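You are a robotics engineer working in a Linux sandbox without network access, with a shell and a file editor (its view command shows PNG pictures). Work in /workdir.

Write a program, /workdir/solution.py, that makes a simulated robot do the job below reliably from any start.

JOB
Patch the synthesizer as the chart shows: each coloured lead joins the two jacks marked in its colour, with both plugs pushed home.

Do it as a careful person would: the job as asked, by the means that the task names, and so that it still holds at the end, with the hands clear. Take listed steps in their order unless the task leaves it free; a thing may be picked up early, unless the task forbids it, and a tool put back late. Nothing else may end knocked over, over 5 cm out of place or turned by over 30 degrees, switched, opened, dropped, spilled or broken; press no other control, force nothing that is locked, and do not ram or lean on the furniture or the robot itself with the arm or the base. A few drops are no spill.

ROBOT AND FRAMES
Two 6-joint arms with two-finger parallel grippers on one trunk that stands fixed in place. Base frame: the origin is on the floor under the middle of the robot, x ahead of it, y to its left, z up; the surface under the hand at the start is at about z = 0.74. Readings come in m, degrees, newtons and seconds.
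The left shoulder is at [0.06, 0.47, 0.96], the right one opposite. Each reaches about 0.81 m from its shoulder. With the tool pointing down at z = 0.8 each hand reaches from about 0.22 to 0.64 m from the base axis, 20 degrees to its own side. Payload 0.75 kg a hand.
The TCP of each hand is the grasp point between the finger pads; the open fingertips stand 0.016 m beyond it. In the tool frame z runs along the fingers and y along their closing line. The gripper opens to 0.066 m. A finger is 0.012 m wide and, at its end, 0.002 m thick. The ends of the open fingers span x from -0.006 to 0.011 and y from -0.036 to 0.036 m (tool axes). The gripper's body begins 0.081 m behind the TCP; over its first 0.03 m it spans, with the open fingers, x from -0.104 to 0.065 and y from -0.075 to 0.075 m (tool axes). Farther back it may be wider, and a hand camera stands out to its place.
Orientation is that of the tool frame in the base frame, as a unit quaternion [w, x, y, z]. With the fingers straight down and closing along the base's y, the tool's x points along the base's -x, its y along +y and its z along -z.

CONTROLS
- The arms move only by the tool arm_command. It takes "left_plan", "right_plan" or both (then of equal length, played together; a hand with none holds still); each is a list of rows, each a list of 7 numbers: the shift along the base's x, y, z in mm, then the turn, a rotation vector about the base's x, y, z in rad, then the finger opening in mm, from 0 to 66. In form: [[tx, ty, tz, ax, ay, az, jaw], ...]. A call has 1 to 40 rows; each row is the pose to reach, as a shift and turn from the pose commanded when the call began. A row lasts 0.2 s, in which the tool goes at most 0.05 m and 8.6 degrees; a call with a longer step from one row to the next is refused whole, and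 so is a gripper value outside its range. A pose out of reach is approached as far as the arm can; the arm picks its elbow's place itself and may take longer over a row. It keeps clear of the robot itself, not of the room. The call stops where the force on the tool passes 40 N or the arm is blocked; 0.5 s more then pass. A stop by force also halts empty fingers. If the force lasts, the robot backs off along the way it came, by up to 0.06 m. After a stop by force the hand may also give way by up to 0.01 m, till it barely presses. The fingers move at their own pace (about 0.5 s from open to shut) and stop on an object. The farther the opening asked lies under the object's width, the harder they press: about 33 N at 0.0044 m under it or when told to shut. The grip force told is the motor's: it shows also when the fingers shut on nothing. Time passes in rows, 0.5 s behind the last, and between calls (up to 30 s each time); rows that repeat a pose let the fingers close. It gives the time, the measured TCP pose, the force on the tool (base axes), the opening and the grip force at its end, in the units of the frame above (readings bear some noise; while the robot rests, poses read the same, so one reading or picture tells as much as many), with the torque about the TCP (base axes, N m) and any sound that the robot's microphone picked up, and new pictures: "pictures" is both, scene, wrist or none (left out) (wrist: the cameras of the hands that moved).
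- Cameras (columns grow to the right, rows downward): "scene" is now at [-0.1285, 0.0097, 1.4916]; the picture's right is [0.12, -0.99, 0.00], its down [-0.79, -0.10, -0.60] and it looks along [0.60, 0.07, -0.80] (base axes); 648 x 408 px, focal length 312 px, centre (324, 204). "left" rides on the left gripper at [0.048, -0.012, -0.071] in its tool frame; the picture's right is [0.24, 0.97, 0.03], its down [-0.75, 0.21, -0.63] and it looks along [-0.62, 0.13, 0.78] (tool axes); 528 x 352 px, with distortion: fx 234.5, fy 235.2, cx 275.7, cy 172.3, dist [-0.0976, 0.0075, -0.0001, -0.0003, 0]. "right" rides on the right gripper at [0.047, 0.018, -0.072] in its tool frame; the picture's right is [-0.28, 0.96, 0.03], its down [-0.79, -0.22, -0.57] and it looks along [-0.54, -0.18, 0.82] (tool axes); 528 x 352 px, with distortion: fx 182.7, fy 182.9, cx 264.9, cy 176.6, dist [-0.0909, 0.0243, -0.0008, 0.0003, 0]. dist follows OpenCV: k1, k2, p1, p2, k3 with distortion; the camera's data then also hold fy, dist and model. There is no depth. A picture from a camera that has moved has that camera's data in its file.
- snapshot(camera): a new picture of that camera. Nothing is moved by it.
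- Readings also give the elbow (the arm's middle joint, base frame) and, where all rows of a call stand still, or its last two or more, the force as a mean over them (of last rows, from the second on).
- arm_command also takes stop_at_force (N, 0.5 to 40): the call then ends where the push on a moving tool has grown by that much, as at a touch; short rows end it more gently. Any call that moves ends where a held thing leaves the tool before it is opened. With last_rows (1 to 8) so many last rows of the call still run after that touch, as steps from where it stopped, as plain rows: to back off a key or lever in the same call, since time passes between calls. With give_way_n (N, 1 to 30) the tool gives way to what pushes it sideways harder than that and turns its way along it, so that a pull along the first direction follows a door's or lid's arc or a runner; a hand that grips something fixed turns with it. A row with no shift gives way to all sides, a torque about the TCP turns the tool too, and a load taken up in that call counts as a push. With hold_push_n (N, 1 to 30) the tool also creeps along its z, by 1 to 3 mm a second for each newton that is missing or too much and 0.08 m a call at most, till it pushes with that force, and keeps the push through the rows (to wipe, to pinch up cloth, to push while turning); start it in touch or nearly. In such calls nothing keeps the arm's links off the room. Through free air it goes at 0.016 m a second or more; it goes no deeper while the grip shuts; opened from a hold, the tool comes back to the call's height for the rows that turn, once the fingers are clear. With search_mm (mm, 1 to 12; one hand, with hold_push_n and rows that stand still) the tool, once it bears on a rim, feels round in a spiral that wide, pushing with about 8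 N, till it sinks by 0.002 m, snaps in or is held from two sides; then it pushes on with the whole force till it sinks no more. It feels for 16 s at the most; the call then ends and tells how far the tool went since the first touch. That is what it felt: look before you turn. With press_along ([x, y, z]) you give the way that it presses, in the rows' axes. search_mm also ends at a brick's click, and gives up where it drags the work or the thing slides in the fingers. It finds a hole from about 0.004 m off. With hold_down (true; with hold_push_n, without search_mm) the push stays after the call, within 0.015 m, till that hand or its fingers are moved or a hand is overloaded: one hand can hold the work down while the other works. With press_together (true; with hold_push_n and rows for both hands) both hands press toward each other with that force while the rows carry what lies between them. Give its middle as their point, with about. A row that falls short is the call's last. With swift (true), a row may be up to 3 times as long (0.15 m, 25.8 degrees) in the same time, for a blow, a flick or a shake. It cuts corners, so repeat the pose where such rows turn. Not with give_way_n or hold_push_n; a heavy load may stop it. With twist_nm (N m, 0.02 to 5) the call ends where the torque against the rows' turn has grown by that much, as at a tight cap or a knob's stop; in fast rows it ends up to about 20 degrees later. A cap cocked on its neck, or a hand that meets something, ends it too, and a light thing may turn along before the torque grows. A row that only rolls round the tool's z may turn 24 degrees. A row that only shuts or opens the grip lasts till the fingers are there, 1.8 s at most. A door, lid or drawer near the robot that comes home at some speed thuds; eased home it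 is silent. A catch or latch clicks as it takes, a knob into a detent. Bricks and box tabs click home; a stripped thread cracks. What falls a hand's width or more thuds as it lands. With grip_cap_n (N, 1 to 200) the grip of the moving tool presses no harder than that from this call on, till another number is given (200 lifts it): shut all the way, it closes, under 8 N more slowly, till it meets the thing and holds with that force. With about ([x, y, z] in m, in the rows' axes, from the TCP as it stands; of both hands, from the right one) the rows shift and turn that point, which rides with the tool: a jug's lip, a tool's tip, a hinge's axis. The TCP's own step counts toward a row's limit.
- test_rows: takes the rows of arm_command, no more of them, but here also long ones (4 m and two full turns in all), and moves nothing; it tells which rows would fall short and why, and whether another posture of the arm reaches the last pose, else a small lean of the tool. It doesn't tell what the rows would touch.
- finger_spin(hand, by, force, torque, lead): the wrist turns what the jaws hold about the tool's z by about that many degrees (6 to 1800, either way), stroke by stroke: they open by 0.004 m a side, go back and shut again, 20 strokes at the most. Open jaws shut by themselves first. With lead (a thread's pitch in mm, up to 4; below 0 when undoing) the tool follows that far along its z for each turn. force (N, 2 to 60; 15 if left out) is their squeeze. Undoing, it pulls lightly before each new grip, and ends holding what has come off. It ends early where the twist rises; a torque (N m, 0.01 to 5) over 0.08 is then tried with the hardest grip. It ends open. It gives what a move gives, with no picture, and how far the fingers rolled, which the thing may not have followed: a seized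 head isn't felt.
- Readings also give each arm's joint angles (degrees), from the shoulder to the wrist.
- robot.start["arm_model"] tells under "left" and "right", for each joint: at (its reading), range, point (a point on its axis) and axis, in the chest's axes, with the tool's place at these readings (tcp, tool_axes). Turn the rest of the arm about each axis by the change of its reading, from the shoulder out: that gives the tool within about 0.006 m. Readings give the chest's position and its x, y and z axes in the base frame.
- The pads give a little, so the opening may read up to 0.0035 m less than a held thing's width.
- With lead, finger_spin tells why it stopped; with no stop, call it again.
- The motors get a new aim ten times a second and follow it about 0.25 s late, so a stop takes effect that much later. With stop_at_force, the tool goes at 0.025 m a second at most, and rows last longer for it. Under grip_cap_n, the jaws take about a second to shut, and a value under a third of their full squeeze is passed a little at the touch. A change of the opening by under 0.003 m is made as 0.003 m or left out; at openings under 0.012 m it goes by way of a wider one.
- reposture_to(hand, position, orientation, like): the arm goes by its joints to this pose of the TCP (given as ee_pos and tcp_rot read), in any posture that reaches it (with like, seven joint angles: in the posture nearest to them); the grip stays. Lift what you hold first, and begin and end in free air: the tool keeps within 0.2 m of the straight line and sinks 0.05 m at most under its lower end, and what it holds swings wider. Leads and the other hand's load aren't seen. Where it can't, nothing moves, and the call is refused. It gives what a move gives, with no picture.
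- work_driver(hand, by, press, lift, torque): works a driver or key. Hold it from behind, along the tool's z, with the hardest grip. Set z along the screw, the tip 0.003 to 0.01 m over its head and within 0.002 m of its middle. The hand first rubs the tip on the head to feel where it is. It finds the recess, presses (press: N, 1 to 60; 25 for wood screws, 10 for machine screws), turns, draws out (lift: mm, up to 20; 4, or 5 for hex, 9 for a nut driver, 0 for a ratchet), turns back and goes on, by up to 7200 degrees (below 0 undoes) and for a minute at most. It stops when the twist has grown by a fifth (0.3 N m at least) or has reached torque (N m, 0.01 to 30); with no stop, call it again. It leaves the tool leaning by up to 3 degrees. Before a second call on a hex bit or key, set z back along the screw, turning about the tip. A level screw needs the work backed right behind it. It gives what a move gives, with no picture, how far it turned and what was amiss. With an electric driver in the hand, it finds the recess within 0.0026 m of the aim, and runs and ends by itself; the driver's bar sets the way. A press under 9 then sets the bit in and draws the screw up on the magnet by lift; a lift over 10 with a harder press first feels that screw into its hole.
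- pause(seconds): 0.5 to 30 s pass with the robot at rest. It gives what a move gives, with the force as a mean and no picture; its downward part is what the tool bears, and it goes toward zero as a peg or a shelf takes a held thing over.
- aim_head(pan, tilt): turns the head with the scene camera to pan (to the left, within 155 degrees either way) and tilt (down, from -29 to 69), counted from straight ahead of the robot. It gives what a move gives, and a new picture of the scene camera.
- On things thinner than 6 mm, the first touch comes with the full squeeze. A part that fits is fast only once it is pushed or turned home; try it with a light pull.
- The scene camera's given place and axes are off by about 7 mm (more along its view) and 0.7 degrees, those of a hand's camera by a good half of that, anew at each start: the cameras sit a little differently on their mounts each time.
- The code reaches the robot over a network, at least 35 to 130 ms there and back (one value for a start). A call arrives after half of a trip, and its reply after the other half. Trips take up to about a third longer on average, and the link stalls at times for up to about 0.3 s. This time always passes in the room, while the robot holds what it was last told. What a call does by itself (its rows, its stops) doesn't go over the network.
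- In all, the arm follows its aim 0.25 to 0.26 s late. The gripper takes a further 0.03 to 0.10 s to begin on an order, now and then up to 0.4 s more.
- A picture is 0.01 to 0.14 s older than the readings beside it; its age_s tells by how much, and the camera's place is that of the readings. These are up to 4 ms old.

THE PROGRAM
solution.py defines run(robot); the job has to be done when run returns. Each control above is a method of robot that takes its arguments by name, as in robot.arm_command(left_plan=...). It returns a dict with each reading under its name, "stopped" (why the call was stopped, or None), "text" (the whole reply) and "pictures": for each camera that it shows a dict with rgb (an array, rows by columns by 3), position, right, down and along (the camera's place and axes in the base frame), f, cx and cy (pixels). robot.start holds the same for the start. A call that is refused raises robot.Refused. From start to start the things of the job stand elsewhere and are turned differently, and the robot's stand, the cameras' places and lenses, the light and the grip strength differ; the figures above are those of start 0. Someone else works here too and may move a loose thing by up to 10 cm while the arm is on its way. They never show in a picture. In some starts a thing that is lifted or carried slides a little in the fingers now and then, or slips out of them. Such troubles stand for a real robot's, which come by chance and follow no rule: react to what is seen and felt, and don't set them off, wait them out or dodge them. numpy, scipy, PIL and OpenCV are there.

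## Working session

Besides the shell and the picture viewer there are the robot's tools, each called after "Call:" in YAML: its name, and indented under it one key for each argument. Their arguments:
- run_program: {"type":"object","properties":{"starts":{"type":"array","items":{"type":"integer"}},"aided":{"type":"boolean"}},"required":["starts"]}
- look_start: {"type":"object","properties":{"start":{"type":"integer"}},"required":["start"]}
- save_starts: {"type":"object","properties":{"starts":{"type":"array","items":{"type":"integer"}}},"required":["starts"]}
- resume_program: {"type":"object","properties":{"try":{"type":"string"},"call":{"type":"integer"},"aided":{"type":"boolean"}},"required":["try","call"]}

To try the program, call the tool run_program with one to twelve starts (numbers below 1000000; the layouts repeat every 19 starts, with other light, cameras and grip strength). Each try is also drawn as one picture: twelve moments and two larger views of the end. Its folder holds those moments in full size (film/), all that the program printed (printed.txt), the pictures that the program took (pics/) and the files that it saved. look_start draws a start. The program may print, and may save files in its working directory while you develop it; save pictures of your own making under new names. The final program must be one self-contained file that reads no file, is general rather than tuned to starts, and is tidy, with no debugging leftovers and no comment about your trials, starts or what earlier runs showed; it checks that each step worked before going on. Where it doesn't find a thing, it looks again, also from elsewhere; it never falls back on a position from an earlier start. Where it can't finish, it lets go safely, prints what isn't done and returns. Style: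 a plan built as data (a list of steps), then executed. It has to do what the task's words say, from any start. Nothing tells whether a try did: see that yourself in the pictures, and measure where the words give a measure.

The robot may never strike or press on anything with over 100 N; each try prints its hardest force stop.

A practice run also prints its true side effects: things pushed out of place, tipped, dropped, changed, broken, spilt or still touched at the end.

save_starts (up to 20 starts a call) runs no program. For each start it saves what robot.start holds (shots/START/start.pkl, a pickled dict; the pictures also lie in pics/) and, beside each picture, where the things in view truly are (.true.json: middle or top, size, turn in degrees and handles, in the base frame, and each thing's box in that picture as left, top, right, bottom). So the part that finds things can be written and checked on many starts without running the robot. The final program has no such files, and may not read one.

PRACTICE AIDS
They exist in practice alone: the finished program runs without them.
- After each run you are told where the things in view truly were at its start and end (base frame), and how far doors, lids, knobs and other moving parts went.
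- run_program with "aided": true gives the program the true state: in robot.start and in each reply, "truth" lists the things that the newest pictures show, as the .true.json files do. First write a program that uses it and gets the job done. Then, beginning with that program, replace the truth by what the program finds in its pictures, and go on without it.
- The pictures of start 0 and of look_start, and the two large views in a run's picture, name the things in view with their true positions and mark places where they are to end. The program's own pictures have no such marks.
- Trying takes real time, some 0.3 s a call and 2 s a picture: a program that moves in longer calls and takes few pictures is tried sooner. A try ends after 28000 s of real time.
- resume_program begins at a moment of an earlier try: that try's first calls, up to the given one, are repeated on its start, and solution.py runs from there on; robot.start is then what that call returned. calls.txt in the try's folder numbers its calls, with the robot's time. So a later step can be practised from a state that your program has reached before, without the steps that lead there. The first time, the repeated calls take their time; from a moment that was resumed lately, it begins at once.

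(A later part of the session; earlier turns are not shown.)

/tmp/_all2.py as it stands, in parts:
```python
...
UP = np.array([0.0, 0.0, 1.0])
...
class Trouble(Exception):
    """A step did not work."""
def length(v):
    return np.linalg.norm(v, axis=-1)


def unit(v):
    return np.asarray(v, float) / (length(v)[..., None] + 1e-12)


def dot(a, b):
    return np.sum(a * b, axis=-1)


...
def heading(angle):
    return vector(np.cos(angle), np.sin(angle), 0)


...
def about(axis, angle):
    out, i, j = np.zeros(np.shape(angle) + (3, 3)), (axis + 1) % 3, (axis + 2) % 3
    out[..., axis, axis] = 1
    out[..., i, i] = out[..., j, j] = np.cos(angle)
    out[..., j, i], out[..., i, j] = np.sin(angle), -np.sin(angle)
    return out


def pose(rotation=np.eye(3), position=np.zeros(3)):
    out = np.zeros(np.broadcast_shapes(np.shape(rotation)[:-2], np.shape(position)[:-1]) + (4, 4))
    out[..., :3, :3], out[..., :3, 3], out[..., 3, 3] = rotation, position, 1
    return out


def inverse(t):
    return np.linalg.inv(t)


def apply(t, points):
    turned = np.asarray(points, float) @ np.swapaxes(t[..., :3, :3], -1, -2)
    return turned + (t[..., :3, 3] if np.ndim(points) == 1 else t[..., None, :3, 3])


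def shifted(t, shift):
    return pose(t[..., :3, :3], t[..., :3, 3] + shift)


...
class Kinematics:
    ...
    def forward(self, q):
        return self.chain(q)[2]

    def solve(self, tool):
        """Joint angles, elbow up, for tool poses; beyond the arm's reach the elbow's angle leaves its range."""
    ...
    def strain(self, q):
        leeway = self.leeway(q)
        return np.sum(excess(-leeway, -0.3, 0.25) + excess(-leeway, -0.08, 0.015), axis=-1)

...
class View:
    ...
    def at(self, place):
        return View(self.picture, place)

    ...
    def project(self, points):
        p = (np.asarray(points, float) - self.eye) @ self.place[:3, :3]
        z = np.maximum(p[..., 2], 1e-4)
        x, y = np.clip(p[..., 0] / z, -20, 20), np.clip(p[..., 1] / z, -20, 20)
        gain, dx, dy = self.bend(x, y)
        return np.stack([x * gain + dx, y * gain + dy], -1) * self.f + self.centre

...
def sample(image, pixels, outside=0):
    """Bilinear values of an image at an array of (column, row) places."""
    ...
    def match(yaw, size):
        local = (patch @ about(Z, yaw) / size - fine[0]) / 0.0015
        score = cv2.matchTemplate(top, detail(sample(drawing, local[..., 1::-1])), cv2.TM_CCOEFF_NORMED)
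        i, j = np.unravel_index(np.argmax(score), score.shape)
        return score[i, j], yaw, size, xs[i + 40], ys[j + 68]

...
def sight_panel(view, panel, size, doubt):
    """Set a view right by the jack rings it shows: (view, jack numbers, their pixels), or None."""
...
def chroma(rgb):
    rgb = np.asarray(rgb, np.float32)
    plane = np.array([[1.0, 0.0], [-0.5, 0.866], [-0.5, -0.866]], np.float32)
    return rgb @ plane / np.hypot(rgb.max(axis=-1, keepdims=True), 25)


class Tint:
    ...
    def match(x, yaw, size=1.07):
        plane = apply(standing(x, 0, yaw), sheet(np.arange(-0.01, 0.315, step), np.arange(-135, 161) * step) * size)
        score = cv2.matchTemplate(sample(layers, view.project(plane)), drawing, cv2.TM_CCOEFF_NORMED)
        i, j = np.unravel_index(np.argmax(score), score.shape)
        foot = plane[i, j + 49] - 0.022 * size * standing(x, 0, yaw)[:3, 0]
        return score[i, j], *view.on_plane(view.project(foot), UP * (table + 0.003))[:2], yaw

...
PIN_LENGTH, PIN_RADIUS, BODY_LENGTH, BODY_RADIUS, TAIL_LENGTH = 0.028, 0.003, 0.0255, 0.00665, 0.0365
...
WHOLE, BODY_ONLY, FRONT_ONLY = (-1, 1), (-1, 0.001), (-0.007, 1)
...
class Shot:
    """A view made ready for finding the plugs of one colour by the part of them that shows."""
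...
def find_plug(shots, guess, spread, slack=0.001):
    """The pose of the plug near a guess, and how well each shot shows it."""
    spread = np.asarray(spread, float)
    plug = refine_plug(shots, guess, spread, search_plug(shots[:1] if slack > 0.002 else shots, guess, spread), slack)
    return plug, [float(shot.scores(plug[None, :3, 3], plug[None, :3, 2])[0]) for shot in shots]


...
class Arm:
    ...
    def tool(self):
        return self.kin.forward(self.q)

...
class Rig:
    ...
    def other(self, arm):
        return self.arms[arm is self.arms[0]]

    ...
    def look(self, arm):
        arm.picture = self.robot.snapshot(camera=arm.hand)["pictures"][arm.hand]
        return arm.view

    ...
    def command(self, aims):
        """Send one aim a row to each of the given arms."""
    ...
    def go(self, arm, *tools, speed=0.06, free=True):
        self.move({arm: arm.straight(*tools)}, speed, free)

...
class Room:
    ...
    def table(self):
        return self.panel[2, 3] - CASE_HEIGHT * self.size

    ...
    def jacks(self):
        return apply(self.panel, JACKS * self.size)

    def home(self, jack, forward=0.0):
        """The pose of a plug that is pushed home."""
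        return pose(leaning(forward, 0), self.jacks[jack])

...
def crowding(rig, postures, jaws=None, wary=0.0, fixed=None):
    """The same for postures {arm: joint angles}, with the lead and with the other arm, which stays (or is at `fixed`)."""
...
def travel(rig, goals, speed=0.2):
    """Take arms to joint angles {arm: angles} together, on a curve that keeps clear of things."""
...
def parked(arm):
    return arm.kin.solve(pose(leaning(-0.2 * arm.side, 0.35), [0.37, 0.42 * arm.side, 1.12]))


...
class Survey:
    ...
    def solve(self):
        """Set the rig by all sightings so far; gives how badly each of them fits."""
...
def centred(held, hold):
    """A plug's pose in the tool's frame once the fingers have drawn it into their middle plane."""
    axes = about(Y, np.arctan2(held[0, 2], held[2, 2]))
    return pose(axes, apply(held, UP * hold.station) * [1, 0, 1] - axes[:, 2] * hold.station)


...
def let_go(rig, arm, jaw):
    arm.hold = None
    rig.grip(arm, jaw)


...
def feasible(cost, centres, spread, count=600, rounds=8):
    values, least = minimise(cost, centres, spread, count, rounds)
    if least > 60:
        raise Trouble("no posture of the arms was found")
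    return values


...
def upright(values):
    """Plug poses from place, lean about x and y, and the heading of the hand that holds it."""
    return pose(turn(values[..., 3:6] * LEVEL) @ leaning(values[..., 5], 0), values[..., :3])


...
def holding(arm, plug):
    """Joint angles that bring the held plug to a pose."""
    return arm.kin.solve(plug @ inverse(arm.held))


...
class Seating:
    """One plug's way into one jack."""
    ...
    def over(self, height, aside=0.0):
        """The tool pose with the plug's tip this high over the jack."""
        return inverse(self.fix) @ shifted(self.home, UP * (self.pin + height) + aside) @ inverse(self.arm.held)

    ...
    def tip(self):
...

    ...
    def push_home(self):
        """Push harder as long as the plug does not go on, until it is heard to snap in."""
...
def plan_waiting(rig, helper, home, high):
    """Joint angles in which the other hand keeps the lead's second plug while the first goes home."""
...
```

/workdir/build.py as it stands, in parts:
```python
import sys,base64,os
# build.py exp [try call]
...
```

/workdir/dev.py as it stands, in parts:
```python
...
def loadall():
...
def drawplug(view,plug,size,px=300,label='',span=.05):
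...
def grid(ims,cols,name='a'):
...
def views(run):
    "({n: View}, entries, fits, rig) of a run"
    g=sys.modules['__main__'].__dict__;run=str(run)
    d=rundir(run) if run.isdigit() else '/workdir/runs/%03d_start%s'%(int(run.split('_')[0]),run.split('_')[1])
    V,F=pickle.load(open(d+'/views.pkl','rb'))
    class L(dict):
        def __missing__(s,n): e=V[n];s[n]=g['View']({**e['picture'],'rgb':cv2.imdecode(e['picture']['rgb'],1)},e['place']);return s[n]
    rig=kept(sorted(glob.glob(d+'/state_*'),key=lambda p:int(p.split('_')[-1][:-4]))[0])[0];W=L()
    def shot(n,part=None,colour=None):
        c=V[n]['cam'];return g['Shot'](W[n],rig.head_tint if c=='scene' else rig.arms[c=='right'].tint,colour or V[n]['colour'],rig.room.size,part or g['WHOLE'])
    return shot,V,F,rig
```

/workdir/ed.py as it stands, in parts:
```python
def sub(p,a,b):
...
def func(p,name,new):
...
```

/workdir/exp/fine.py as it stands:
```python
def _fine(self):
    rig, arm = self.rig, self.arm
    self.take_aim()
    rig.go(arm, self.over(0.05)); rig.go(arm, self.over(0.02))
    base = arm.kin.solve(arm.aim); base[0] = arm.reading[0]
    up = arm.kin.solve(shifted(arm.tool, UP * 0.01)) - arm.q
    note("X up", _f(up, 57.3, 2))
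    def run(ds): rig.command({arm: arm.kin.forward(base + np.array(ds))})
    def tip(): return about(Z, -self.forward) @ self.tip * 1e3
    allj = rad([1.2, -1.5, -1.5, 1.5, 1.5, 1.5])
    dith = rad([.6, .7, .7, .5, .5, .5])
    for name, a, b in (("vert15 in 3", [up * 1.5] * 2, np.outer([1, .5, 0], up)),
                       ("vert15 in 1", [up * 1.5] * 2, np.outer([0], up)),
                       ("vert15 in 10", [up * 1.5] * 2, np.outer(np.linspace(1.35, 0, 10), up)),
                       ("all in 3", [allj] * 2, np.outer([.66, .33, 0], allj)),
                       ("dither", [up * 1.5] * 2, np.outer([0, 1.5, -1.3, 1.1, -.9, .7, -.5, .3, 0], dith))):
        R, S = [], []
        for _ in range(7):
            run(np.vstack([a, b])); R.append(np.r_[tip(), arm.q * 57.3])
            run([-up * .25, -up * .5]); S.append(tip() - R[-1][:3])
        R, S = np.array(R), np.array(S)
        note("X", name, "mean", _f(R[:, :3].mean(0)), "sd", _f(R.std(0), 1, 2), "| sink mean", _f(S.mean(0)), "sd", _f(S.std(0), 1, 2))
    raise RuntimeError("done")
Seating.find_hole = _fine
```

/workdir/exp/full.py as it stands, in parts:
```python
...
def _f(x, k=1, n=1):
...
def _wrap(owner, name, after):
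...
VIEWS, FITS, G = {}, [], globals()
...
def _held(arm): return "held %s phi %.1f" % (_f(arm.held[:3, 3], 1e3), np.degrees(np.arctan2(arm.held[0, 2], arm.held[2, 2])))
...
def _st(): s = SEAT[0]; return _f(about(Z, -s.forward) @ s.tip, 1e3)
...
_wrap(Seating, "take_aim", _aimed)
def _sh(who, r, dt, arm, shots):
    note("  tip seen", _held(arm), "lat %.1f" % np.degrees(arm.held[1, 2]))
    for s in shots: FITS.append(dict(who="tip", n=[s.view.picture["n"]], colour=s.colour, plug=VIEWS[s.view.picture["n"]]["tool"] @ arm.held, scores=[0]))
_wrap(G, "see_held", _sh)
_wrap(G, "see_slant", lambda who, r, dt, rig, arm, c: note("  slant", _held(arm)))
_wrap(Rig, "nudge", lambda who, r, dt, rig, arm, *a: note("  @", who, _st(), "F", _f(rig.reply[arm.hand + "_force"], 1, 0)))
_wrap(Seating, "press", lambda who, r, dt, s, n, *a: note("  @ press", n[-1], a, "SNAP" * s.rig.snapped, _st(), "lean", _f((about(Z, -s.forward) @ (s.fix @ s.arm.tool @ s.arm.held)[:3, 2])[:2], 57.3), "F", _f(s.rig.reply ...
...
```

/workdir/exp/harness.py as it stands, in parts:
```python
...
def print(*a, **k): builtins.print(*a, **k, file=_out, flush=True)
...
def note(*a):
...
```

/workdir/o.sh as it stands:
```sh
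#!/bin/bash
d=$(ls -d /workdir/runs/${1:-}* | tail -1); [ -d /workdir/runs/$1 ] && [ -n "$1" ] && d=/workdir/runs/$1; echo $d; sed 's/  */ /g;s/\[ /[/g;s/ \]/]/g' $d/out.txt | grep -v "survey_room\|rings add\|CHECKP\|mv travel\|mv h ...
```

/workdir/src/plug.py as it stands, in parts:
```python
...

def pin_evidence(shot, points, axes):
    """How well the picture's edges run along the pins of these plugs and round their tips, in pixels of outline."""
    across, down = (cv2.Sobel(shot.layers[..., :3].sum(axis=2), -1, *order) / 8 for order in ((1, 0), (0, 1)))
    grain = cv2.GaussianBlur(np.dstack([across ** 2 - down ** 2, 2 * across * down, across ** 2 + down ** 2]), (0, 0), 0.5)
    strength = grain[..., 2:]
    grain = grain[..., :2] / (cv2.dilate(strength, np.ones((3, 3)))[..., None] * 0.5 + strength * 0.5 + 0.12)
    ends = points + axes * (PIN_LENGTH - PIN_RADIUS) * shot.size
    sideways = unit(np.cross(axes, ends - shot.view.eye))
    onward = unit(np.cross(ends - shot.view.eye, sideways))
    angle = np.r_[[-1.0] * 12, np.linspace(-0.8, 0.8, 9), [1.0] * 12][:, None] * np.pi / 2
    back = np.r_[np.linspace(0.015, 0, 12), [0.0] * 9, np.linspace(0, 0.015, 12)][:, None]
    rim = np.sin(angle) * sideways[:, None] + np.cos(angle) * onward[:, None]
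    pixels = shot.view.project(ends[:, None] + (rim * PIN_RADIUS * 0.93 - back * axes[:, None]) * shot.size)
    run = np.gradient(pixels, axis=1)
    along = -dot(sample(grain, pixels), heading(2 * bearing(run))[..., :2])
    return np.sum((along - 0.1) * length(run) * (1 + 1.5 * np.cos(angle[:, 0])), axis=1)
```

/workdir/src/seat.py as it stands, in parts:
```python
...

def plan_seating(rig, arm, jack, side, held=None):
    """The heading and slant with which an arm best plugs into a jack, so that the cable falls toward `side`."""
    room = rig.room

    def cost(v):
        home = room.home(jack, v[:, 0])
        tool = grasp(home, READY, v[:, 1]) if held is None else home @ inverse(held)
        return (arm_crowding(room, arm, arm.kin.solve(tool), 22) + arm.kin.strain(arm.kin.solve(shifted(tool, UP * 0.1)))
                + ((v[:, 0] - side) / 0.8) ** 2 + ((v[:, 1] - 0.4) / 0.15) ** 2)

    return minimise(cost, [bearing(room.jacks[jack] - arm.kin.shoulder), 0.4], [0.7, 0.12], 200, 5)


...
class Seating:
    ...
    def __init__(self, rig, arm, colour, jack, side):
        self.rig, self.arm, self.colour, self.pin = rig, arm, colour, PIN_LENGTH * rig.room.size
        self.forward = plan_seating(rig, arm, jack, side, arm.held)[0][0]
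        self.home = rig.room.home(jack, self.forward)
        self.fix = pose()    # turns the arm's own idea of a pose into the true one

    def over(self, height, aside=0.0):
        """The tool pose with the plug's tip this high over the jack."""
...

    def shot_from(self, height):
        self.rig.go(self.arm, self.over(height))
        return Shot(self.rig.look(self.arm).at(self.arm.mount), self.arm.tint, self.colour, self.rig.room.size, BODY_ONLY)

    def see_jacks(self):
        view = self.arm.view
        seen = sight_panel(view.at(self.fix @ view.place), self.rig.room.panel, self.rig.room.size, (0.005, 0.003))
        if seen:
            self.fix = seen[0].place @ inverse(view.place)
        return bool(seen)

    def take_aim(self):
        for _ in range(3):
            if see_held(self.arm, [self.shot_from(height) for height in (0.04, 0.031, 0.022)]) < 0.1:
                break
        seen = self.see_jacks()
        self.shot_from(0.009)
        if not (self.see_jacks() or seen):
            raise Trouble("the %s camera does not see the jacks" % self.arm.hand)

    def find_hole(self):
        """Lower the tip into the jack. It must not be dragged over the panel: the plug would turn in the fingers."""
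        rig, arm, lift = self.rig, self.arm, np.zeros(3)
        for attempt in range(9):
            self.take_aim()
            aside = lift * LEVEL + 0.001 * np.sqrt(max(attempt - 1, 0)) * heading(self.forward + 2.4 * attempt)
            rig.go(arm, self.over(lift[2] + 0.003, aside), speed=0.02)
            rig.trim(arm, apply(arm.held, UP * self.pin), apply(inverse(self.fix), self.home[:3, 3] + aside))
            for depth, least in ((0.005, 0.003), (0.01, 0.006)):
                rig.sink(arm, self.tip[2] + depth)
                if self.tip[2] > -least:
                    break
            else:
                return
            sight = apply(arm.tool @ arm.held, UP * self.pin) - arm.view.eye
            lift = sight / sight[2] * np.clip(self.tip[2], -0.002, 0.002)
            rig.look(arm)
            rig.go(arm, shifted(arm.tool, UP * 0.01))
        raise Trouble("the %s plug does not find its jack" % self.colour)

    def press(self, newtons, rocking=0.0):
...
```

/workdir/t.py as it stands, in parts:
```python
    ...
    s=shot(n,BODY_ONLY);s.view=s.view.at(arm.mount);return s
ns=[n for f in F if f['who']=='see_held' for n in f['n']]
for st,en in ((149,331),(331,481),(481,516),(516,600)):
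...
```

```bash
cd /workdir && python - <<'E'
from ed import *
func('plug','pin_evidence','')
func('arm','nudge','');func('arm','sink','');func('arm','trim','')
func('pick','in_hand','')
func('seat','see_held','''
def see_held(rig, arm, colour):
    """Measure where the plug sits in the hand."""
    shot = Shot(rig.look(arm).at(arm.mount), arm.tint, colour, rig.room.size, BODY_ONLY)
    held, scores = find_plug([shot], centred(arm.held, arm.hold), [0.002, 0.015, 0.002, 0.001, 0.002])
    if scores[0] < 0.3:
        raise Trouble("the %s hand does not see its plug" % arm.hand)
    sight = unit(held[:3, 3] - shot.view.eye)
    arm.held = shifted(held, 0.3 * sight * dot(sight, (arm.held - held)[:3, 3]))
''')
func('seat','shot_from','')
func('seat','see_jacks','''
    def see_jacks(self):
        view = self.rig.look(self.arm)
        seen = sight_panel(view.at(self.fix @ view.place), self.rig.room.panel, self.rig.room.size, (0.005, 0.003))
        if seen:
            self.fix = seen[0].place @ inverse(view.place)
        return bool(seen)
''')
func('seat','take_aim','''
    def take_aim(self):
        """Come down over the jack, and work out how to steer the tip from there with the sticky waist at rest."""
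        rig, arm, seen = self.rig, self.arm, False
        rig.go(arm, self.over(0.04))
        see_held(rig, arm, self.colour)
        for height in (0.022, 0.008):
            rig.go(arm, self.over(height))
            seen |= self.see_jacks()
        if not seen:
            raise Trouble("the %s camera does not see the jacks" % arm.hand)
        axes, pivots = arm.kin.axes(arm.q)
        slope = np.hstack([np.cross(axes, apply(arm.tool @ arm.held, UP * self.pin) - pivots), 0.02 * axes])
        self.steer = np.pad(np.linalg.pinv(slope[1:])[:3], ((0, 0), (1, 0)))
        self.aim = np.r_[arm.reading[0], arm.kin.solve(arm.aim)[1:]] - self.tip @ self.steer

    def stroke(self, aside, heights):
        self.rig.command({self.arm: self.arm.kin.forward(self.aim + (aside + np.outer(heights, UP)) @ self.steer)})
''')
func('seat','find_hole','''
    def find_hole(self):
        """Dip the tip into the jack, after rehearsing the stroke in the air. Dragged, it would turn the plug in the fingers."""
        arm, dip = self.arm, np.array([0.008, 0.015, 0.015, 0.01, 0.005, 0.0])
        for attempt, aside in enumerate(DIPS @ about(Z, -self.forward)):
            for rehearsal in range(5):
                self.stroke(aside, dip + 0.007)
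                miss = self.tip - aside - UP * 0.007
                self.aim -= miss @ self.steer * (0.5 if attempt + rehearsal else 0.9)
                if length(miss * [1, 1, 0.4]) < 0.0007:
                    break
            self.stroke(aside, dip - 0.003)
            self.stroke(aside, [-0.005, -0.008, -0.011])
            if self.tip[2] < -0.0048:
                return True
            sight = apply(arm.tool @ arm.held, UP * self.pin) - arm.view.eye
            error = sight / sight[2] * np.clip(self.tip[2] + 0.0005, -0.003, 0.003) * 0.8 / (1 + attempt)
            arm.held, self.aim = shifted(arm.held, -error @ arm.tool[:3, :3]), self.aim + error @ self.steer
        return False
''')
sub('seat','''def plan_seating''','''DIPS = np.array([(0, 0, 0), (0, 0, 0), (2, 0, 0), (-2, 0, 0), (0, 1.8, 0), (0, -1.8, 0)]) / 1000    # ahead and left of the aim


def plan_seating''')
sub('seat','''        self.fix = pose()    # turns the arm's own idea of a pose into the true one
''','''        self.fix = pose()                    # turns the arm's own idea of a pose into the true one
        self.aim, self.steer = None, None    # joint aims with the tip at the jack's mouth, and their change as it shifts
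''')
func('seat','plug_in','''
def lay_loop(rig, arm, jack, side):
    """Lift the cable and draw it toward `side`, so that it comes down there and not on the free jacks."""
    room = rig.room
    place = (room.jacks[jack] + room.jacks[room.anchor]) / 2 + 0.09 * heading(side) + UP * 0.22 * room.size

    def cost(v):
        return (crowding(rig, {arm: holding(arm, upright(v))}, wary=0.02, fixed=parked(rig.other(arm))) + dot(v[:, 3:5], v[:, 3:5]) * 2
                + (v[:, 5] - side) ** 2 + (length(apply(upright(v), -UP * TAIL_LENGTH) - place) / 0.025) ** 2)

    values = feasible(cost, [*place, 0, 0, side], [0.03, 0.03, 0.03, 0.2, 0.2, 0.4], 300)
    travel(rig, {arm: holding(arm, upright(values)), rig.other(arm): parked(rig.other(arm))}, 0.15)


def plug_in(rig, arm, colour, jack, side):
    """Put the held plug into a jack and push it until it snaps home."""
    room, helper, seating = rig.room, rig.other(arm), Seating(rig, arm, colour, jack, side)
    if room.anchor is not None:
        lay_loop(rig, arm, jack, side)
    lay = 0.03 * heading(side) * (room.anchor is not None)
    highs = arm.kin.solve(np.array([seating.over(0.09, lay), seating.over(0.09), seating.over(0.07)]))
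    high = highs[np.argmin(arm.kin.strain(highs) + [0, 2, 4])]
    travel(rig, {arm: high, helper: plan_waiting(rig, helper, seating.home, high) if helper.hold else parked(helper)}, 0.15)
    seating.take_aim()
    if not seating.find_hole():
        rig.go(arm, seating.over(0.06))
        raise Trouble("the %s plug does not find its jack" % colour)
    if not seating.push_home():
        print("NOT SNAPPED", colour, jack)
    room.seated[jack] = colour
    room.anchor = jack if room.anchor is None else None
    let_go(rig, arm, 23)
    rig.go(arm, shifted(arm.tool, UP * 0.02), shifted(arm.tool, UP * 0.075 - heading(seating.forward) * 0.025))
''')
sub('exp/full','''def _sh(who, r, dt, arm, shots):
    note("  tip seen", _held(arm), "lat %.1f" % np.degrees(arm.held[1, 2]))
    for s in shots: FITS.append(dict(who="tip", n=[s.view.picture["n"]], colour=s.colour, plug=VIEWS[s.view.picture["n"]]["tool"] @ arm.held, scores=[0]))
''','''def _sh(who, r, dt, rig, arm, colour):
    note("  held seen", _held(arm), "lat %.1f" % np.degrees(arm.held[1, 2]), _f(FITS[-1]["scores"], 1, 2))
    FITS[-1]["plug"] = arm.tool @ arm.held
''')
sub('exp/full','''_wrap(Rig, "nudge", lambda who, r, dt, rig, arm, *a: note("  @", who, _st(), "F", _f(rig.reply[arm.hand + "_force"], 1, 0)))''',
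'''def _stroked(who, r, dt, s, aside, h):
    note("  @", "dry" if h[-1] > 0 else "dip" if len(h) > 3 else "deep", _st(), "F", _f(s.rig.reply[s.arm.hand + "_force"], 1, 0))
    if len(h) == 3: s.rig.look(s.arm)
_wrap(Seating, "stroke", _stroked)''')
E
python build.py full && echo ok
```

```text
ok
```

Call:
run_program:
  starts: [0,2,3,5,6,8]

```text
start 0: the program ran to its end; ended at 290 s after 207 calls; force stops 0; side effects: patch orange a is still touched; picture: runs/028_start0/film.png
truly, at the start (base frame, m): red patch lead middle [0.455, -0.305, 0.743]; red plug middle [0.41, -0.213, 0.747], turned 5.0 degrees; red plug middle [0.47, -0.182, 0.747], turned 179.0 degrees; orange patch lead middle [0.455, 0.467, 0.743]; orange plug middle [0.398, 0.38, 0.747], turned -9.0 degrees; orange plug middle [0.447, 0.344, 0.747], turned 147.0 degrees; yellow patch lead middle [0.321, 0.441, 0.743]; yellow plug middle [0.33, 0.324, 0.747], turned -169.0 degrees; yellow plug middle [0.383, 0.348, 0.747], turned -158.0 degrees; green patch lead middle [0.613, 0.449, 0.743]; green plug middle [0.578, 0.348, 0.747], turned 162.0 degrees; green plug middle [0.593, 0.337, 0.747], turned 15.0 degrees; teal patch lead middle [0.677, 0.425, 0.743]; teal plug middle [0.637, 0.321, 0.747], turned 75.0 degrees; teal plug middle [0.688, 0.31, 0.747], turned 171.0 degrees; blue patch lead middle [0.501, -0.273, 0.745]
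truly, at the end (base frame, m): red patch lead middle [0.553, 0.202, 0.885]; red plug middle [0.569, 0.221, 0.803], turned 111.0 degrees; red plug middle [0.562, 0.139, 0.803], turned -138.0 degrees; orange patch lead middle [0.452, -0.085, 1.107]; orange plug middle [0.413, -0.078, 1.203], turned 115.0 degrees; orange plug middle [0.442, -0.096, 0.917], turned -4.0 degrees; yellow patch lead middle [0.321, 0.441, 0.743]; yellow plug middle [0.331, 0.324, 0.747], turned 179.0 degrees; yellow plug middle [0.38, 0.347, 0.747], turned -179.0 degrees; green patch lead middle [0.612, 0.449, 0.743]; green plug middle [0.581, 0.347, 0.747], turned 112.0 degrees; green plug middle [0.593, 0.337, 0.747], turned 1.0 degrees; teal patch lead middle [0.677, 0.425, 0.743]; teal plug middle [0.637, 0.321, 0.747], turned 13.0 degrees; teal plug middle [0.688, 0.31, 0.747], turned 170.0 degrees; blue patch lead middle [0.481, -0.274, 0.743]

start 2: the program ran to its end; ended at 535 s after 376 calls; force stops 3, the hardest at 44 N; side effects: none; picture: runs/028_start2/film.png
truly, at the start (base frame, m): red patch lead middle [0.448, -0.234, 0.751]; red plug middle [0.421, -0.122, 0.756], turned 122.0 degrees; red plug middle [0.457, -0.119, 0.756], turned 145.0 degrees; orange patch lead middle [0.334, 0.571, 0.753]; orange plug middle [0.336, 0.463, 0.756], turned 12.0 degrees; orange plug middle [0.384, 0.459, 0.756], turned 17.0 degrees; yellow patch lead middle [0.277, 0.495, 0.751]; yellow plug middle [0.225, 0.397, 0.756], turned 164.0 degrees; yellow plug middle [0.29, 0.373, 0.756], turned 161.0 degrees; green patch lead middle [0.51, 0.528, 0.751]; green plug middle [0.481, 0.424, 0.756], turned 177.0 degrees; green plug middle [0.52, 0.407, 0.756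], turned 5.0 degrees; teal patch lead middle [0.627, 0.496, 0.751]; teal plug middle [0.637, 0.386, 0.756], turned 34.0 degrees; teal plug middle [0.707, 0.401, 0.756], turned -157.0 degrees; blue patch lead middle [0.496, -0.244, 0.751]
truly, at the end (base frame, m): red patch lead middle [0.488, 0.285, 0.85]; red plug middle [0.483, 0.219, 0.818], turned 107.0 degrees; red plug middle [0.475, 0.309, 0.817], turned -164.0 degrees; orange patch lead middle [0.464, 0.267, 0.844]; orange plug middle [0.443, 0.322, 0.821], turned 152.0 degrees; orange plug middle [0.486, 0.174, 0.817], turned 138.0 degrees; yellow patch lead middle [0.278, 0.495, 0.751]; yellow plug middle [0.225, 0.397, 0.756], turned 163.0 degrees; yellow plug middle [0.29, 0.373, 0.756], turned 11.0 degrees; green plug middle [0.484, 0.422, 0.756], turned 172.0 degrees; green plug middle [0.521, 0.407, 0.756], turned 2.0 degrees; teal patch lead middle [0.627, 0.496, 0.751]; teal plug middle [0.637, 0.386, 0.756], turned 34.0 degrees; teal plug middle [0.707, 0.401, 0.756], turned -157.0 degrees; blue patch lead middle [0.5, -0.244, 0.751]; blue plug middle [0.519, -0.134, 0.756], turned 148.0 degrees

start 3: the program ran to its end; ended at 360 s after 248 calls; force stops 0; side effects: patch orange a is still touched; picture: runs/028_start3/film.png
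truly, at the start (base frame, m): red patch lead middle [0.265, -0.342, 0.748]; red plug middle [0.336, -0.243, 0.752], turned -24.0 degrees; red plug middle [0.358, -0.292, 0.752], turned -55.0 degrees; orange patch lead middle [0.465, 0.433, 0.748]; orange plug middle [0.418, 0.333, 0.752], turned 121.0 degrees; orange plug middle [0.441, 0.319, 0.752], turned -6.0 degrees; yellow patch lead middle [0.363, 0.347, 0.748]; yellow plug middle [0.31, 0.246, 0.752], turned -4.0 degrees; yellow plug middle [0.344, 0.235, 0.752], turned -7.0 degrees; green patch lead middle [0.583, 0.421, 0.748]; green plug middle [0.547, 0.323, 0.752], turned 172.0 degrees; green plug middle [0.562, 0.304, 0.752], turned 2.0 degrees; teal patch lead middle [0.694, 0.382, 0.748]; teal plug middle [0.658, 0.266, 0.752], turned -4.0 degrees; teal plug middle [0.729, 0.274, 0.752], turned 12.0 degrees; blue patch lead middle [0.405, -0.334, 0.748]
truly, at the end (base frame, m): red patch lead middle [0.555, 0.137, 0.846]; red plug middle [0.545, 0.079, 0.811], turned 97.0 degrees; red plug middle [0.566, 0.164, 0.811], turned -148.0 degrees; orange patch lead middle [0.422, -0.002, 1.135]; orange plug middle [0.375, -0.005, 1.233], turned 114.0 degrees; orange plug middle [0.427, -0.003, 0.942], turned 27.0 degrees; yellow patch lead middle [0.363, 0.347, 0.748]; yellow plug middle [0.31, 0.246, 0.752], turned -4.0 degrees; yellow plug middle [0.344, 0.235, 0.752], turned -7.0 degrees; green patch lead middle [0.583, 0.421, 0.748]; green plug middle [0.547, 0.323, 0.752], turned 172.0 degrees; green plug middle [0.562, 0.304, 0.752], turned 2.0 degrees; teal patch lead middle [0.694, 0.382, 0.748]; teal plug middle [0.658, 0.266, 0.752], turned -4.0 degrees; teal plug middle [0.729, 0.274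, 0.752], turned 12.0 degrees; blue patch lead middle [0.408, -0.336, 0.748]

start 5: the program ran to its end; ended at 385 s after 287 calls; force stops 2, the hardest at 40 N; side effects: patch red a is still touched; picture: runs/028_start5/film.png
truly, at the start (base frame, m): red patch lead middle [0.265, -0.309, 0.741]; red plug middle [0.313, -0.209, 0.744], turned -33.0 degrees; red plug middle [0.338, -0.227, 0.744], turned -35.0 degrees; orange patch lead middle [0.328, 0.419, 0.742]; orange plug middle [0.32, 0.303, 0.745], turned 149.0 degrees; orange plug middle [0.361, 0.321, 0.744], turned 5.0 degrees; yellow patch lead middle [0.264, 0.425, 0.742]; yellow plug middle [0.252, 0.346, 0.744], turned 14.0 degrees; yellow plug middle [0.233, 0.308, 0.744], turned -50.0 degrees; green patch lead middle [0.512, 0.401, 0.74]; green plug middle [0.479, 0.295, 0.744], turned 3.0 degrees; green plug middle [0.515, 0.292, 0.744], turned 161.0 degrees; teal patch lead middle [0.698, 0.289, 0.74]; teal plug middle [0.591, 0.235, 0.744], turned -41.0 degrees; teal plug middle [0.663, 0.183, 0.744], turned 3.0 degrees; blue patch lead middle [0.407, -0.35, 0.74]
truly, at the end (base frame, m): red patch lead middle [0.396, 0.112, 0.839]; red plug middle [0.4, 0.079, 0.868], turned 133.0 degrees; red plug middle [0.394, 0.164, 0.797], turned 134.0 degrees; orange patch lead middle [0.328, 0.419, 0.742]; orange plug middle [0.32, 0.303, 0.745], turned 149.0 degrees; orange plug middle [0.361, 0.321, 0.744], turned 5.0 degrees; yellow patch lead middle [0.264, 0.425, 0.742]; yellow plug middle [0.252, 0.346, 0.744], turned 14.0 degrees; yellow plug middle [0.233, 0.308, 0.744], turned -50.0 degrees; green patch lead middle [0.512, 0.401, 0.74]; green plug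 middle [0.479, 0.295, 0.744], turned 3.0 degrees; green plug middle [0.515, 0.292, 0.744], turned 161.0 degrees; teal patch lead middle [0.698, 0.289, 0.74]; teal plug middle [0.591, 0.235, 0.744], turned -41.0 degrees; teal plug middle [0.663, 0.183, 0.744], turned 3.0 degrees; blue patch lead middle [0.408, -0.351, 0.74]

start 6: the program ran to its end; ended at 293 s after 209 calls; force stops 0; side effects: patch orange b is still touched; picture: runs/028_start6/film.png
truly, at the start (base frame, m): red patch lead middle [0.449, -0.342, 0.739]; red plug middle [0.407, -0.229, 0.743], turned -174.0 degrees; red plug middle [0.477, -0.231, 0.743], turned 176.0 degrees; orange patch lead middle [0.453, 0.454, 0.741]; orange plug middle [0.403, 0.357, 0.743], turned 168.0 degrees; orange plug middle [0.442, 0.334, 0.743], turned 169.0 degrees; yellow patch lead middle [0.348, 0.415, 0.742]; yellow plug middle [0.292, 0.299, 0.744], turned -161.0 degrees; yellow plug middle [0.316, 0.346, 0.743], turned 114.0 degrees; green patch lead middle [0.572, 0.447, 0.739]; green plug middle [0.536, 0.345, 0.743], turned 6.0 degrees; green plug middle [0.585, 0.326, 0.743], turned 173.0 degrees; teal patch lead middle [0.658, 0.366, 0.739]; teal plug middle [0.664, 0.248, 0.743], turned 19.0 degrees; teal plug middle [0.731, 0.275, 0.743], turned -167.0 degrees; blue patch lead middle [0.663, -0.227, 0.739]
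truly, at the end (base frame, m): red patch lead middle [0.489, 0.166, 0.835]; red plug middle [0.48, 0.102, 0.803], turned 113.0 degrees; red plug middle [0.478, 0.189, 0.803], turned -139.0 degrees; orange patch lead middle [0.468, 0.017, 1.131]; orange plug middle [0.464, 0.042, 0.94], turned 36.0 degrees; orange plug middle [0.418, 0.03, 1.224], turned 102.0 degrees; yellow patch lead middle [0.348, 0.415, 0.742]; yellow plug middle [0.292, 0.299, 0.744], turned -161.0 degrees; yellow plug middle [0.316, 0.346, 0.743], turned 114.0 degrees; green patch lead middle [0.572, 0.447, 0.739]; green plug middle [0.537, 0.345, 0.743], turned 4.0 degrees; green plug middle [0.585, 0.326, 0.743], turned 173.0 degrees; teal patch lead middle [0.658, 0.366, 0.739]; teal plug middle [0.664, 0.248, 0.743], turned 19.0 degrees; teal plug middle [0.731, 0.275, 0.743], turned -167.0 degrees; blue patch lead middle [0.669, -0.211, 0.739]

start 8: the program ran to its end; ended at 930 s after 658 calls; force stops 0; side effects: patch purple a is still touched; picture: runs/028_start8/film.png
truly, at the start (base frame, m): red patch lead middle [0.378, -0.221, 0.736]; red plug middle [0.386, -0.148, 0.742], turned 87.0 degrees; red plug middle [0.379, -0.096, 0.739], turned 20.0 degrees; orange patch lead middle [0.4, 0.467, 0.736]; orange plug middle [0.377, 0.359, 0.739], turned 174.0 degrees; orange plug middle [0.413, 0.357, 0.739], turned 26.0 degrees; yellow patch lead middle [0.371, 0.397, 0.736]; yellow plug middle [0.288, 0.311, 0.739], turned -35.0 degrees; yellow plug middle [0.362, 0.287, 0.739], turned -23.0 degrees; green patch lead middle [0.538, 0.528, 0.737]; green plug middle [0.559, 0.439, 0.739], turned -75.0 degrees; green plug middle [0.528, 0.428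, 0.739], turned -154.0 degrees; teal patch lead middle [0.639, 0.393, 0.736]; teal plug middle [0.537, 0.31, 0.739], turned -38.0 degrees; teal plug middle [0.724, 0.295, 0.739], turned -136.0 degrees; blue patch lead middle [0.392, -0.339, 0.736]
truly, at the end (base frame, m): red patch lead middle [0.54, 0.198, 0.834]; red plug middle [0.479, 0.154, 0.792], turned 138.0 degrees; red plug middle [0.491, 0.231, 0.792], turned 111.0 degrees; orange patch lead middle [0.463, 0.205, 0.826]; orange plug middle [0.449, 0.237, 0.792], turned 110.0 degrees; yellow patch lead middle [0.497, 0.143, 0.846]; yellow plug middle [0.485, 0.192, 0.793], turned 18.0 degrees; green patch lead middle [0.447, 0.148, 0.836]; teal patch lead middle [0.64, 0.392, 0.736]; teal plug middle [0.538, 0.31, 0.739], turned -43.0 degrees; teal plug middle [0.724, 0.295, 0.739], turned -136.0 degrees; blue patch lead middle [0.43, 0.133, 0.849]; purple patch lead middle [0.443, 0.089, 1.093]; purple plug middle [0.383, 0.094, 1.192], turned 65.0 degrees; purple plug middle [0.463, 0.102, 0.911], turned 140.0 degrees; pink patch lead middle [0.321, -0.205, 0.736]
```

```bash
cd /workdir && cat > sm.py <<'E'
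import sys,glob,re
# sm.py RUN [start]: one line a lead
for d in sorted(glob.glob('/workdir/runs/%03d_start%s'%(int(sys.argv[1]),sys.argv[2] if len(sys.argv)>2 else '*')),key=lambda p:int(p.split('start')[1])):
    out=[];col=None
    for l in open(d+'/out.txt'):
        m=re.match(r'\[(\d+) t=\d+\] (PICK_UP|HAND_OVER|CATCH_OTHER_END|PLUG_IN|SHOW_PLUG|PUT_DOWN) (.*)',l)
        if m:
            w=m[3].split();c=[x for x in w if x not in('left','right') and not x.isdigit()];c=c[0] if c else col;h=[x for x in w if x in('left','right')]
            if c!=col:out.append('\n  '+c+':');col=c
            out.append({'PICK_UP':'P','HAND_OVER':'H','CATCH_OTHER_END':'C','PLUG_IN':'I','SHOW_PLUG':'S','PUT_DOWN':'D'}[m[2]]+(h[0][0] if m[2]=='PLUG_IN' else '')+m[1])
        elif '@ deep' in l: out[-1]+='.'
        elif l.startswith(('TROUBLE','NOT ','GAVE','SEATED','Not ')): out.append('<'+l.strip().replace('TROUBLE ','').replace('the ','')[:60]+'>')
        elif 'thud' in l: out.append('THUD')
        elif re.match(r'\w*(Error|Exception)',l): out.append(l.strip())
    print(d.split('_')[-1],' '.join(out))
E
python sm.py 28
```

```text
start0 
  red: P74 H89 C100 Il116.. H142 Il153.. 
  orange: P180 H195 <right hand does not see orange plug> H198 <right hand does not see orange plug> H201 <right hand does not see orange plug> H204 <right hand does not see orange plug> <GAVE UP orange> <SEATED 2>
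start2 
  red: P74 H89 C100 Il116. H136 Il147. 
  orange: P168 H187 H197 C208 Il224.. H249 Il260... <a move was stopped: stopped in row 3 (left hand): force on t> Il297. <a move was stopped: stopped in row 3 (left hand): force on t> Il324. <a move was stopped: stopped in row 3 (left hand): force on t> P353 <orange plug is no longer where it was seen> <GAVE UP orange> <SEATED 3>
start3 
  red: P74 H89 C100 Il116.. H145 Il156...... <red plug does not find its jack> Il197. 
  orange: P217 H236 <right hand does not see orange plug> H239 <right hand does not see orange plug> H242 <right hand does not see orange plug> H245 <right hand does not see orange plug> <GAVE UP orange> <SEATED 2>
start5 
  red: P74 H89 C100 Il116. H138 Il149...... <red plug does not find its jack> Il197...... <red plug does not find its jack> Il241. <a move was stopped: stopped in row 2 (left hand): force on t> Il265. <a move was stopped: stopped in row 2 (left hand): force on t> <GAVE UP red> <SEATED 1>
start6 
  red: P74 H89 C100 <right hand does not see red plug> C108 Il124. H141 Il152.. 
  orange: P178 H197 <right hand does not see orange plug> H200 <right hand does not see orange plug> H203 <right hand does not see orange plug> H206 <right hand does not see orange plug> <GAVE UP orange> <SEATED 2>
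start8 
  red: P74 H89 C100 Il116. H135 Il146.. 
  orange: P172 H187 H197 C208 Il224.. H250 Il261.. 
  yellow: P291 H306 H316 C327 Il343. H362 Il373... 
  green: P407 H422 H432 C443 Il459.. H484 Il495. 
  blue: P513 H528 C539 Il555.... H593 Il604.. 
  purple: P632 H647 <left hand missed plug> H655 <arm_command was refused: row 9 steps farther than a row can;> H656 <arm_command was refused: row 9 steps farther than a row can;> H657 <arm_command was refused: row 9 steps farther than a row can;> <GAVE UP purple> <SEATED 10>
```

```bash
cd /workdir && cat vw.py && cat src/colour.py && for s in 0 3 6; do ./o.sh 028_start$s | grep -A22 "PICK_UP orange" | grep "loose\|closed\|fit\|opt plan_meet" | cut -c1-170; done
```

```text
from dev import *; loadall()
# vw.py cols scale run:n,n,a-b ...   views with fits drawn (scale 'z' = zoom on the fits)
cols,s=int(sys.argv[1]),sys.argv[2];ims=[]
for spec in sys.argv[3:]:
    run,ns=spec.split(':');d=rundir(run) if run.isdigit() else '/workdir/runs/%03d_start%s'%(int(run.split('_')[0]),run.split('_')[1])
    V,F=pickle.load(open(d+'/views.pkl','rb'))
    for t in ns.split(','):
        if t=='last': sel=[max(V)]
        elif t[0].isdigit(): a,b=(t.split('-')*2)[:2];sel=[n for n in V if int(a)<=n<=int(b)]
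        else: sel=[n for n in V if V[n]['who']==t]
        for n in sel:
            e=V[n];v=View({**e['picture'],'rgb':cv2.imdecode(e['picture']['rgb'],1)},e['place']);fs=[f for f in F if n in f['n']]
            lab='%s:%d %s %s '%(run,n,e['cam'][0],e['who'][:9])+' '.join('%.2f'%f['scores'][f['n'].index(n)] for f in fs[-4:])
            if s=='z':
                if fs: ims.append(drawplug(v,fs[-1]['plug'],1.0,256,lab))
                continue
            im=v.rgb;k=float(s);flip=im.shape[0]==352
            if flip: M=np.array([[-k,0,527*k],[0,-k,351*k]])
            else: c=v.project([.5,.06,.79]);M=np.array([[1.6*k,0,k*(264-1.6*c[0])],[0,1.6*k,k*(176-1.6*c[1])]])
            im=cv2.warpAffine(im,M,(int(528*k),int(352*k)),flags=cv2.INTER_CUBIC)
            for f in fs:
                P=outline(v.eye,f['plug'][None,:3,3],f['plug'][None,:3,2],1.0,MARKS)[0][0]
                for q in v.project(P)@M[:,:2].T+M[:,2]: cv2.circle(im,tuple(int(x) for x in q),0,(0,255,255),-1)
            cv2.putText(im,lab,(4,13),0,.42,(255,255,0),1);ims.append(im)
grid(ims,cols)


# Lead colours as places in the chroma plane (toward red, toward yellow-green) of a white-balanced picture.
PALETTE = {"red": (0.66, 0.04), "orange": (0.60, 0.26), "yellow": (0.45, 0.50), "green": (-0.22, 0.42),
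           "teal": (-0.53, -0.01), "blue": (-0.40, -0.38), "purple": (0.0, -0.41), "pink": (0.31, -0.12),
           "white": (0.0, 0.0)}


def chroma(rgb):
    rgb = np.asarray(rgb, np.float32)
    plane = np.array([[1.0, 0.0], [-0.5, 0.866], [-0.5, -0.866]], np.float32)
    return rgb @ plane / np.hypot(rgb.max(axis=-1, keepdims=True), 25)


class Tint:
    """How one camera renders white and the table."""

    def __init__(self):
        self.whites, self.tables = [], []
        self.gain, self.table = np.ones(3, np.float32), np.array([0.22, 0.2])

    def learn(self, view, panel, size):
        def colours(points):
            points = apply(panel, points.reshape(-1, 3) * size)
            pixels = view.project(points)
            values = sample(view.rgb, pixels[view.inside(pixels) & (view.depth(points) > 0)]).astype(np.float32)
            return values[np.argsort(values.sum(axis=1))]

        face = colours(sheet(np.arange(-0.055, 0.068, 0.0015), np.arange(-0.15, 0.15, 0.0015)))
        self.whites.append(unit(face[int(0.85 * len(face)):int(0.98 * len(face))].mean(axis=0)))
        white = np.median(self.whites, axis=0)
        self.gain = (white.mean() / white).astype(np.float32)
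        beside = np.r_[-0.34:-0.2:0.01, 0.2:0.34:0.01]
        table = colours(sheet(np.arange(-0.14, 0.1, 0.01), beside, -CASE_HEIGHT))
        table = table[(table.max(axis=1) > 90) & (table.max(axis=1) < 250)]
        if len(table) > 60:
            self.tables.append(np.median(table, axis=0))
            self.table = np.median(chroma(np.array(self.tables) * self.gain), axis=0)

    def likeness(self, rgb, colour):
        """From 0 to 1: how much each pixel looks like this lead (None: any lead) and not like another or the table."""
        rgb = rgb * self.gain
        shades = np.array(list(PALETTE.values()) + [self.table, self.table * 1.2], np.float32)
        votes = np.exp((chroma(rgb) @ shades.T - 0.5 * np.sum(shades ** 2, axis=1)) / 0.011)
        mine = votes[..., list(PALETTE).index(colour)] if colour else votes[..., :len(PALETTE)].sum(axis=-1)
        share = mine / votes.sum(axis=-1)
        return share * np.clip(rgb.max(axis=-1) / 50 - 1, 0, 1) if colour == "white" else share
[186 t=258] loose [('387 384 744', True, 0.63), ('437 348 744', True, 0.6), ('449 383 744', True, 0.46)]
[189 t=264] fit pick_up 0.81 d 0.4 -0.2 1.1 tilt 0.5 -0.1
[191 t=266] fit pick_up 0.82 d -0.1 0.0 -0.3 tilt -0.0 0.2
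[194 t=270] closed held 14.1 0.0 10.6 phi 87.5
[195 t=272] opt plan_meeting 0.0 0.41 -0.07 1.20 0.06 0.48 -1.12 1.50 1.25 cpu 0.3
[198 t=281] fit see_plug 0.35 d 0.1 2.0 -1.4 tilt -1.3 1.0
[198 t=281] opt plan_meeting 0.0 0.41 -0.07 1.20 0.06 0.48 -1.12 1.50 1.25 cpu 0.2
[201 t=284] fit see_plug 0.36 d 0.9 0.7 2.6 tilt -1.4 1.5
[223 t=323] loose [('425 323 754', True, 0.49), ('449 309 755', True, 0.47)]
[227 t=329] loose []
[230 t=334] fit pick_up 0.60 d -0.3 0.3 -0.6 tilt -1.0 0.4
[232 t=336] fit pick_up 0.61 d 0.0 -0.3 0.1 tilt -1.4 -0.1
[235 t=340] closed held 13.5 0.0 11.5 phi 83.3
[236 t=342] opt plan_meeting 0.0 0.38 -0.01 1.23 -0.01 0.54 -1.06 1.61 1.25 cpu 0.3
[239 t=351] fit see_plug 0.34 d -0.3 2.0 2.9 tilt -3.3 1.5
[239 t=351] opt plan_meeting 0.0 0.38 -0.01 1.23 -0.01 0.54 -1.06 1.61 1.25 cpu 0.3
[242 t=354] fit see_plug 0.35 d -1.3 1.3 4.0 tilt -2.3 2.6
[184 t=257] loose []
[188 t=262] loose [('444 329 742', True, 0.54)]
[191 t=269] fit pick_up 0.58 d -0.2 -1.6 1.1 tilt -1.1 -0.2
[193 t=270] fit pick_up 0.59 d 0.1 0.4 0.1 tilt -0.6 -0.0
[196 t=274] closed held 15.4 0.0 11.3 phi 86.6
[197 t=276] opt plan_meeting 0.0 0.42 0.03 1.22 0.15 0.45 -1.14 1.31 1.25 cpu 0.3
[200 t=284] fit see_plug 0.20 d -0.7 1.4 3.8 tilt -2.1 1.5
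[200 t=284] opt plan_meeting 0.0 0.42 0.03 1.22 0.15 0.45 -1.14 1.31 1.25 cpu 0.2
[203 t=287] fit see_plug 0.19 d -1.2 1.7 2.1 tilt -2.8 0.8
```

```bash
cd /workdir && cat > lk.py <<'E'
from dev import *; loadall()
# lk.py run_start:n ... : picture and likeness round the last fit
A,B=[],[]
for spec in sys.argv[1:]:
    run,ns=spec.split(':');shot,V,F,rig=views(run)
    for n in map(int,ns.split(',')):
        s=shot(n);f=[f for f in F if n in f['n']][-1];p=f['plug']
        px=s.view.project(apply(p,np.outer([-.02,-.012,-.005],UP)))
        print(spec,n,'rgb',sample(s.image,px).mean(0).round(),'chroma',chroma(sample(s.image,px)*s.tint.gain).mean(0).round(2),'table',s.tint.table.round(2),'gain',s.tint.gain.round(2))
        A.append(drawplug(s.view,p,rig.room.size,200,'%s:%d'%(run,n)))
        v=s.view.at(s.view.place);v.rgb=np.dstack([(s.like*255).astype(np.uint8)]*3);B.append(drawplug(v,p,rig.room.size,200))
grid(A+B,len(A))
E
python lk.py 28_0:198,186 28_3:239,230 28_6:200,191
```

```text
28_0:198,186 198 rgb [84. 55. 40.] chroma [0.3 0.1] table [0.23 0.14] gain [0.94 1.01 1.06]
28_0:198,186 186 rgb [155.  83.  34.] chroma [0.6  0.27] table [0.22 0.16] gain [0.96 0.99 1.05]
28_3:239,230 239 rgb [144.  93.  73.] chroma [0.31 0.1 ] table [0.15 0.12] gain [0.96 1.02 1.03]
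28_3:239,230 230 rgb [220. 113.  60.] chroma [0.58 0.2 ] table [0.19 0.17] gain [0.97 0.98 1.06]
28_6:200,191 200 rgb [71. 49. 40.] chroma [0.23 0.05] table [0.21 0.19] gain [0.95 0.99 1.06]
28_6:200,191 191 rgb [181.  87.  50.] chroma [0.56 0.18] table [0.21 0.18] gain [0.92 1.02 1.07]
```

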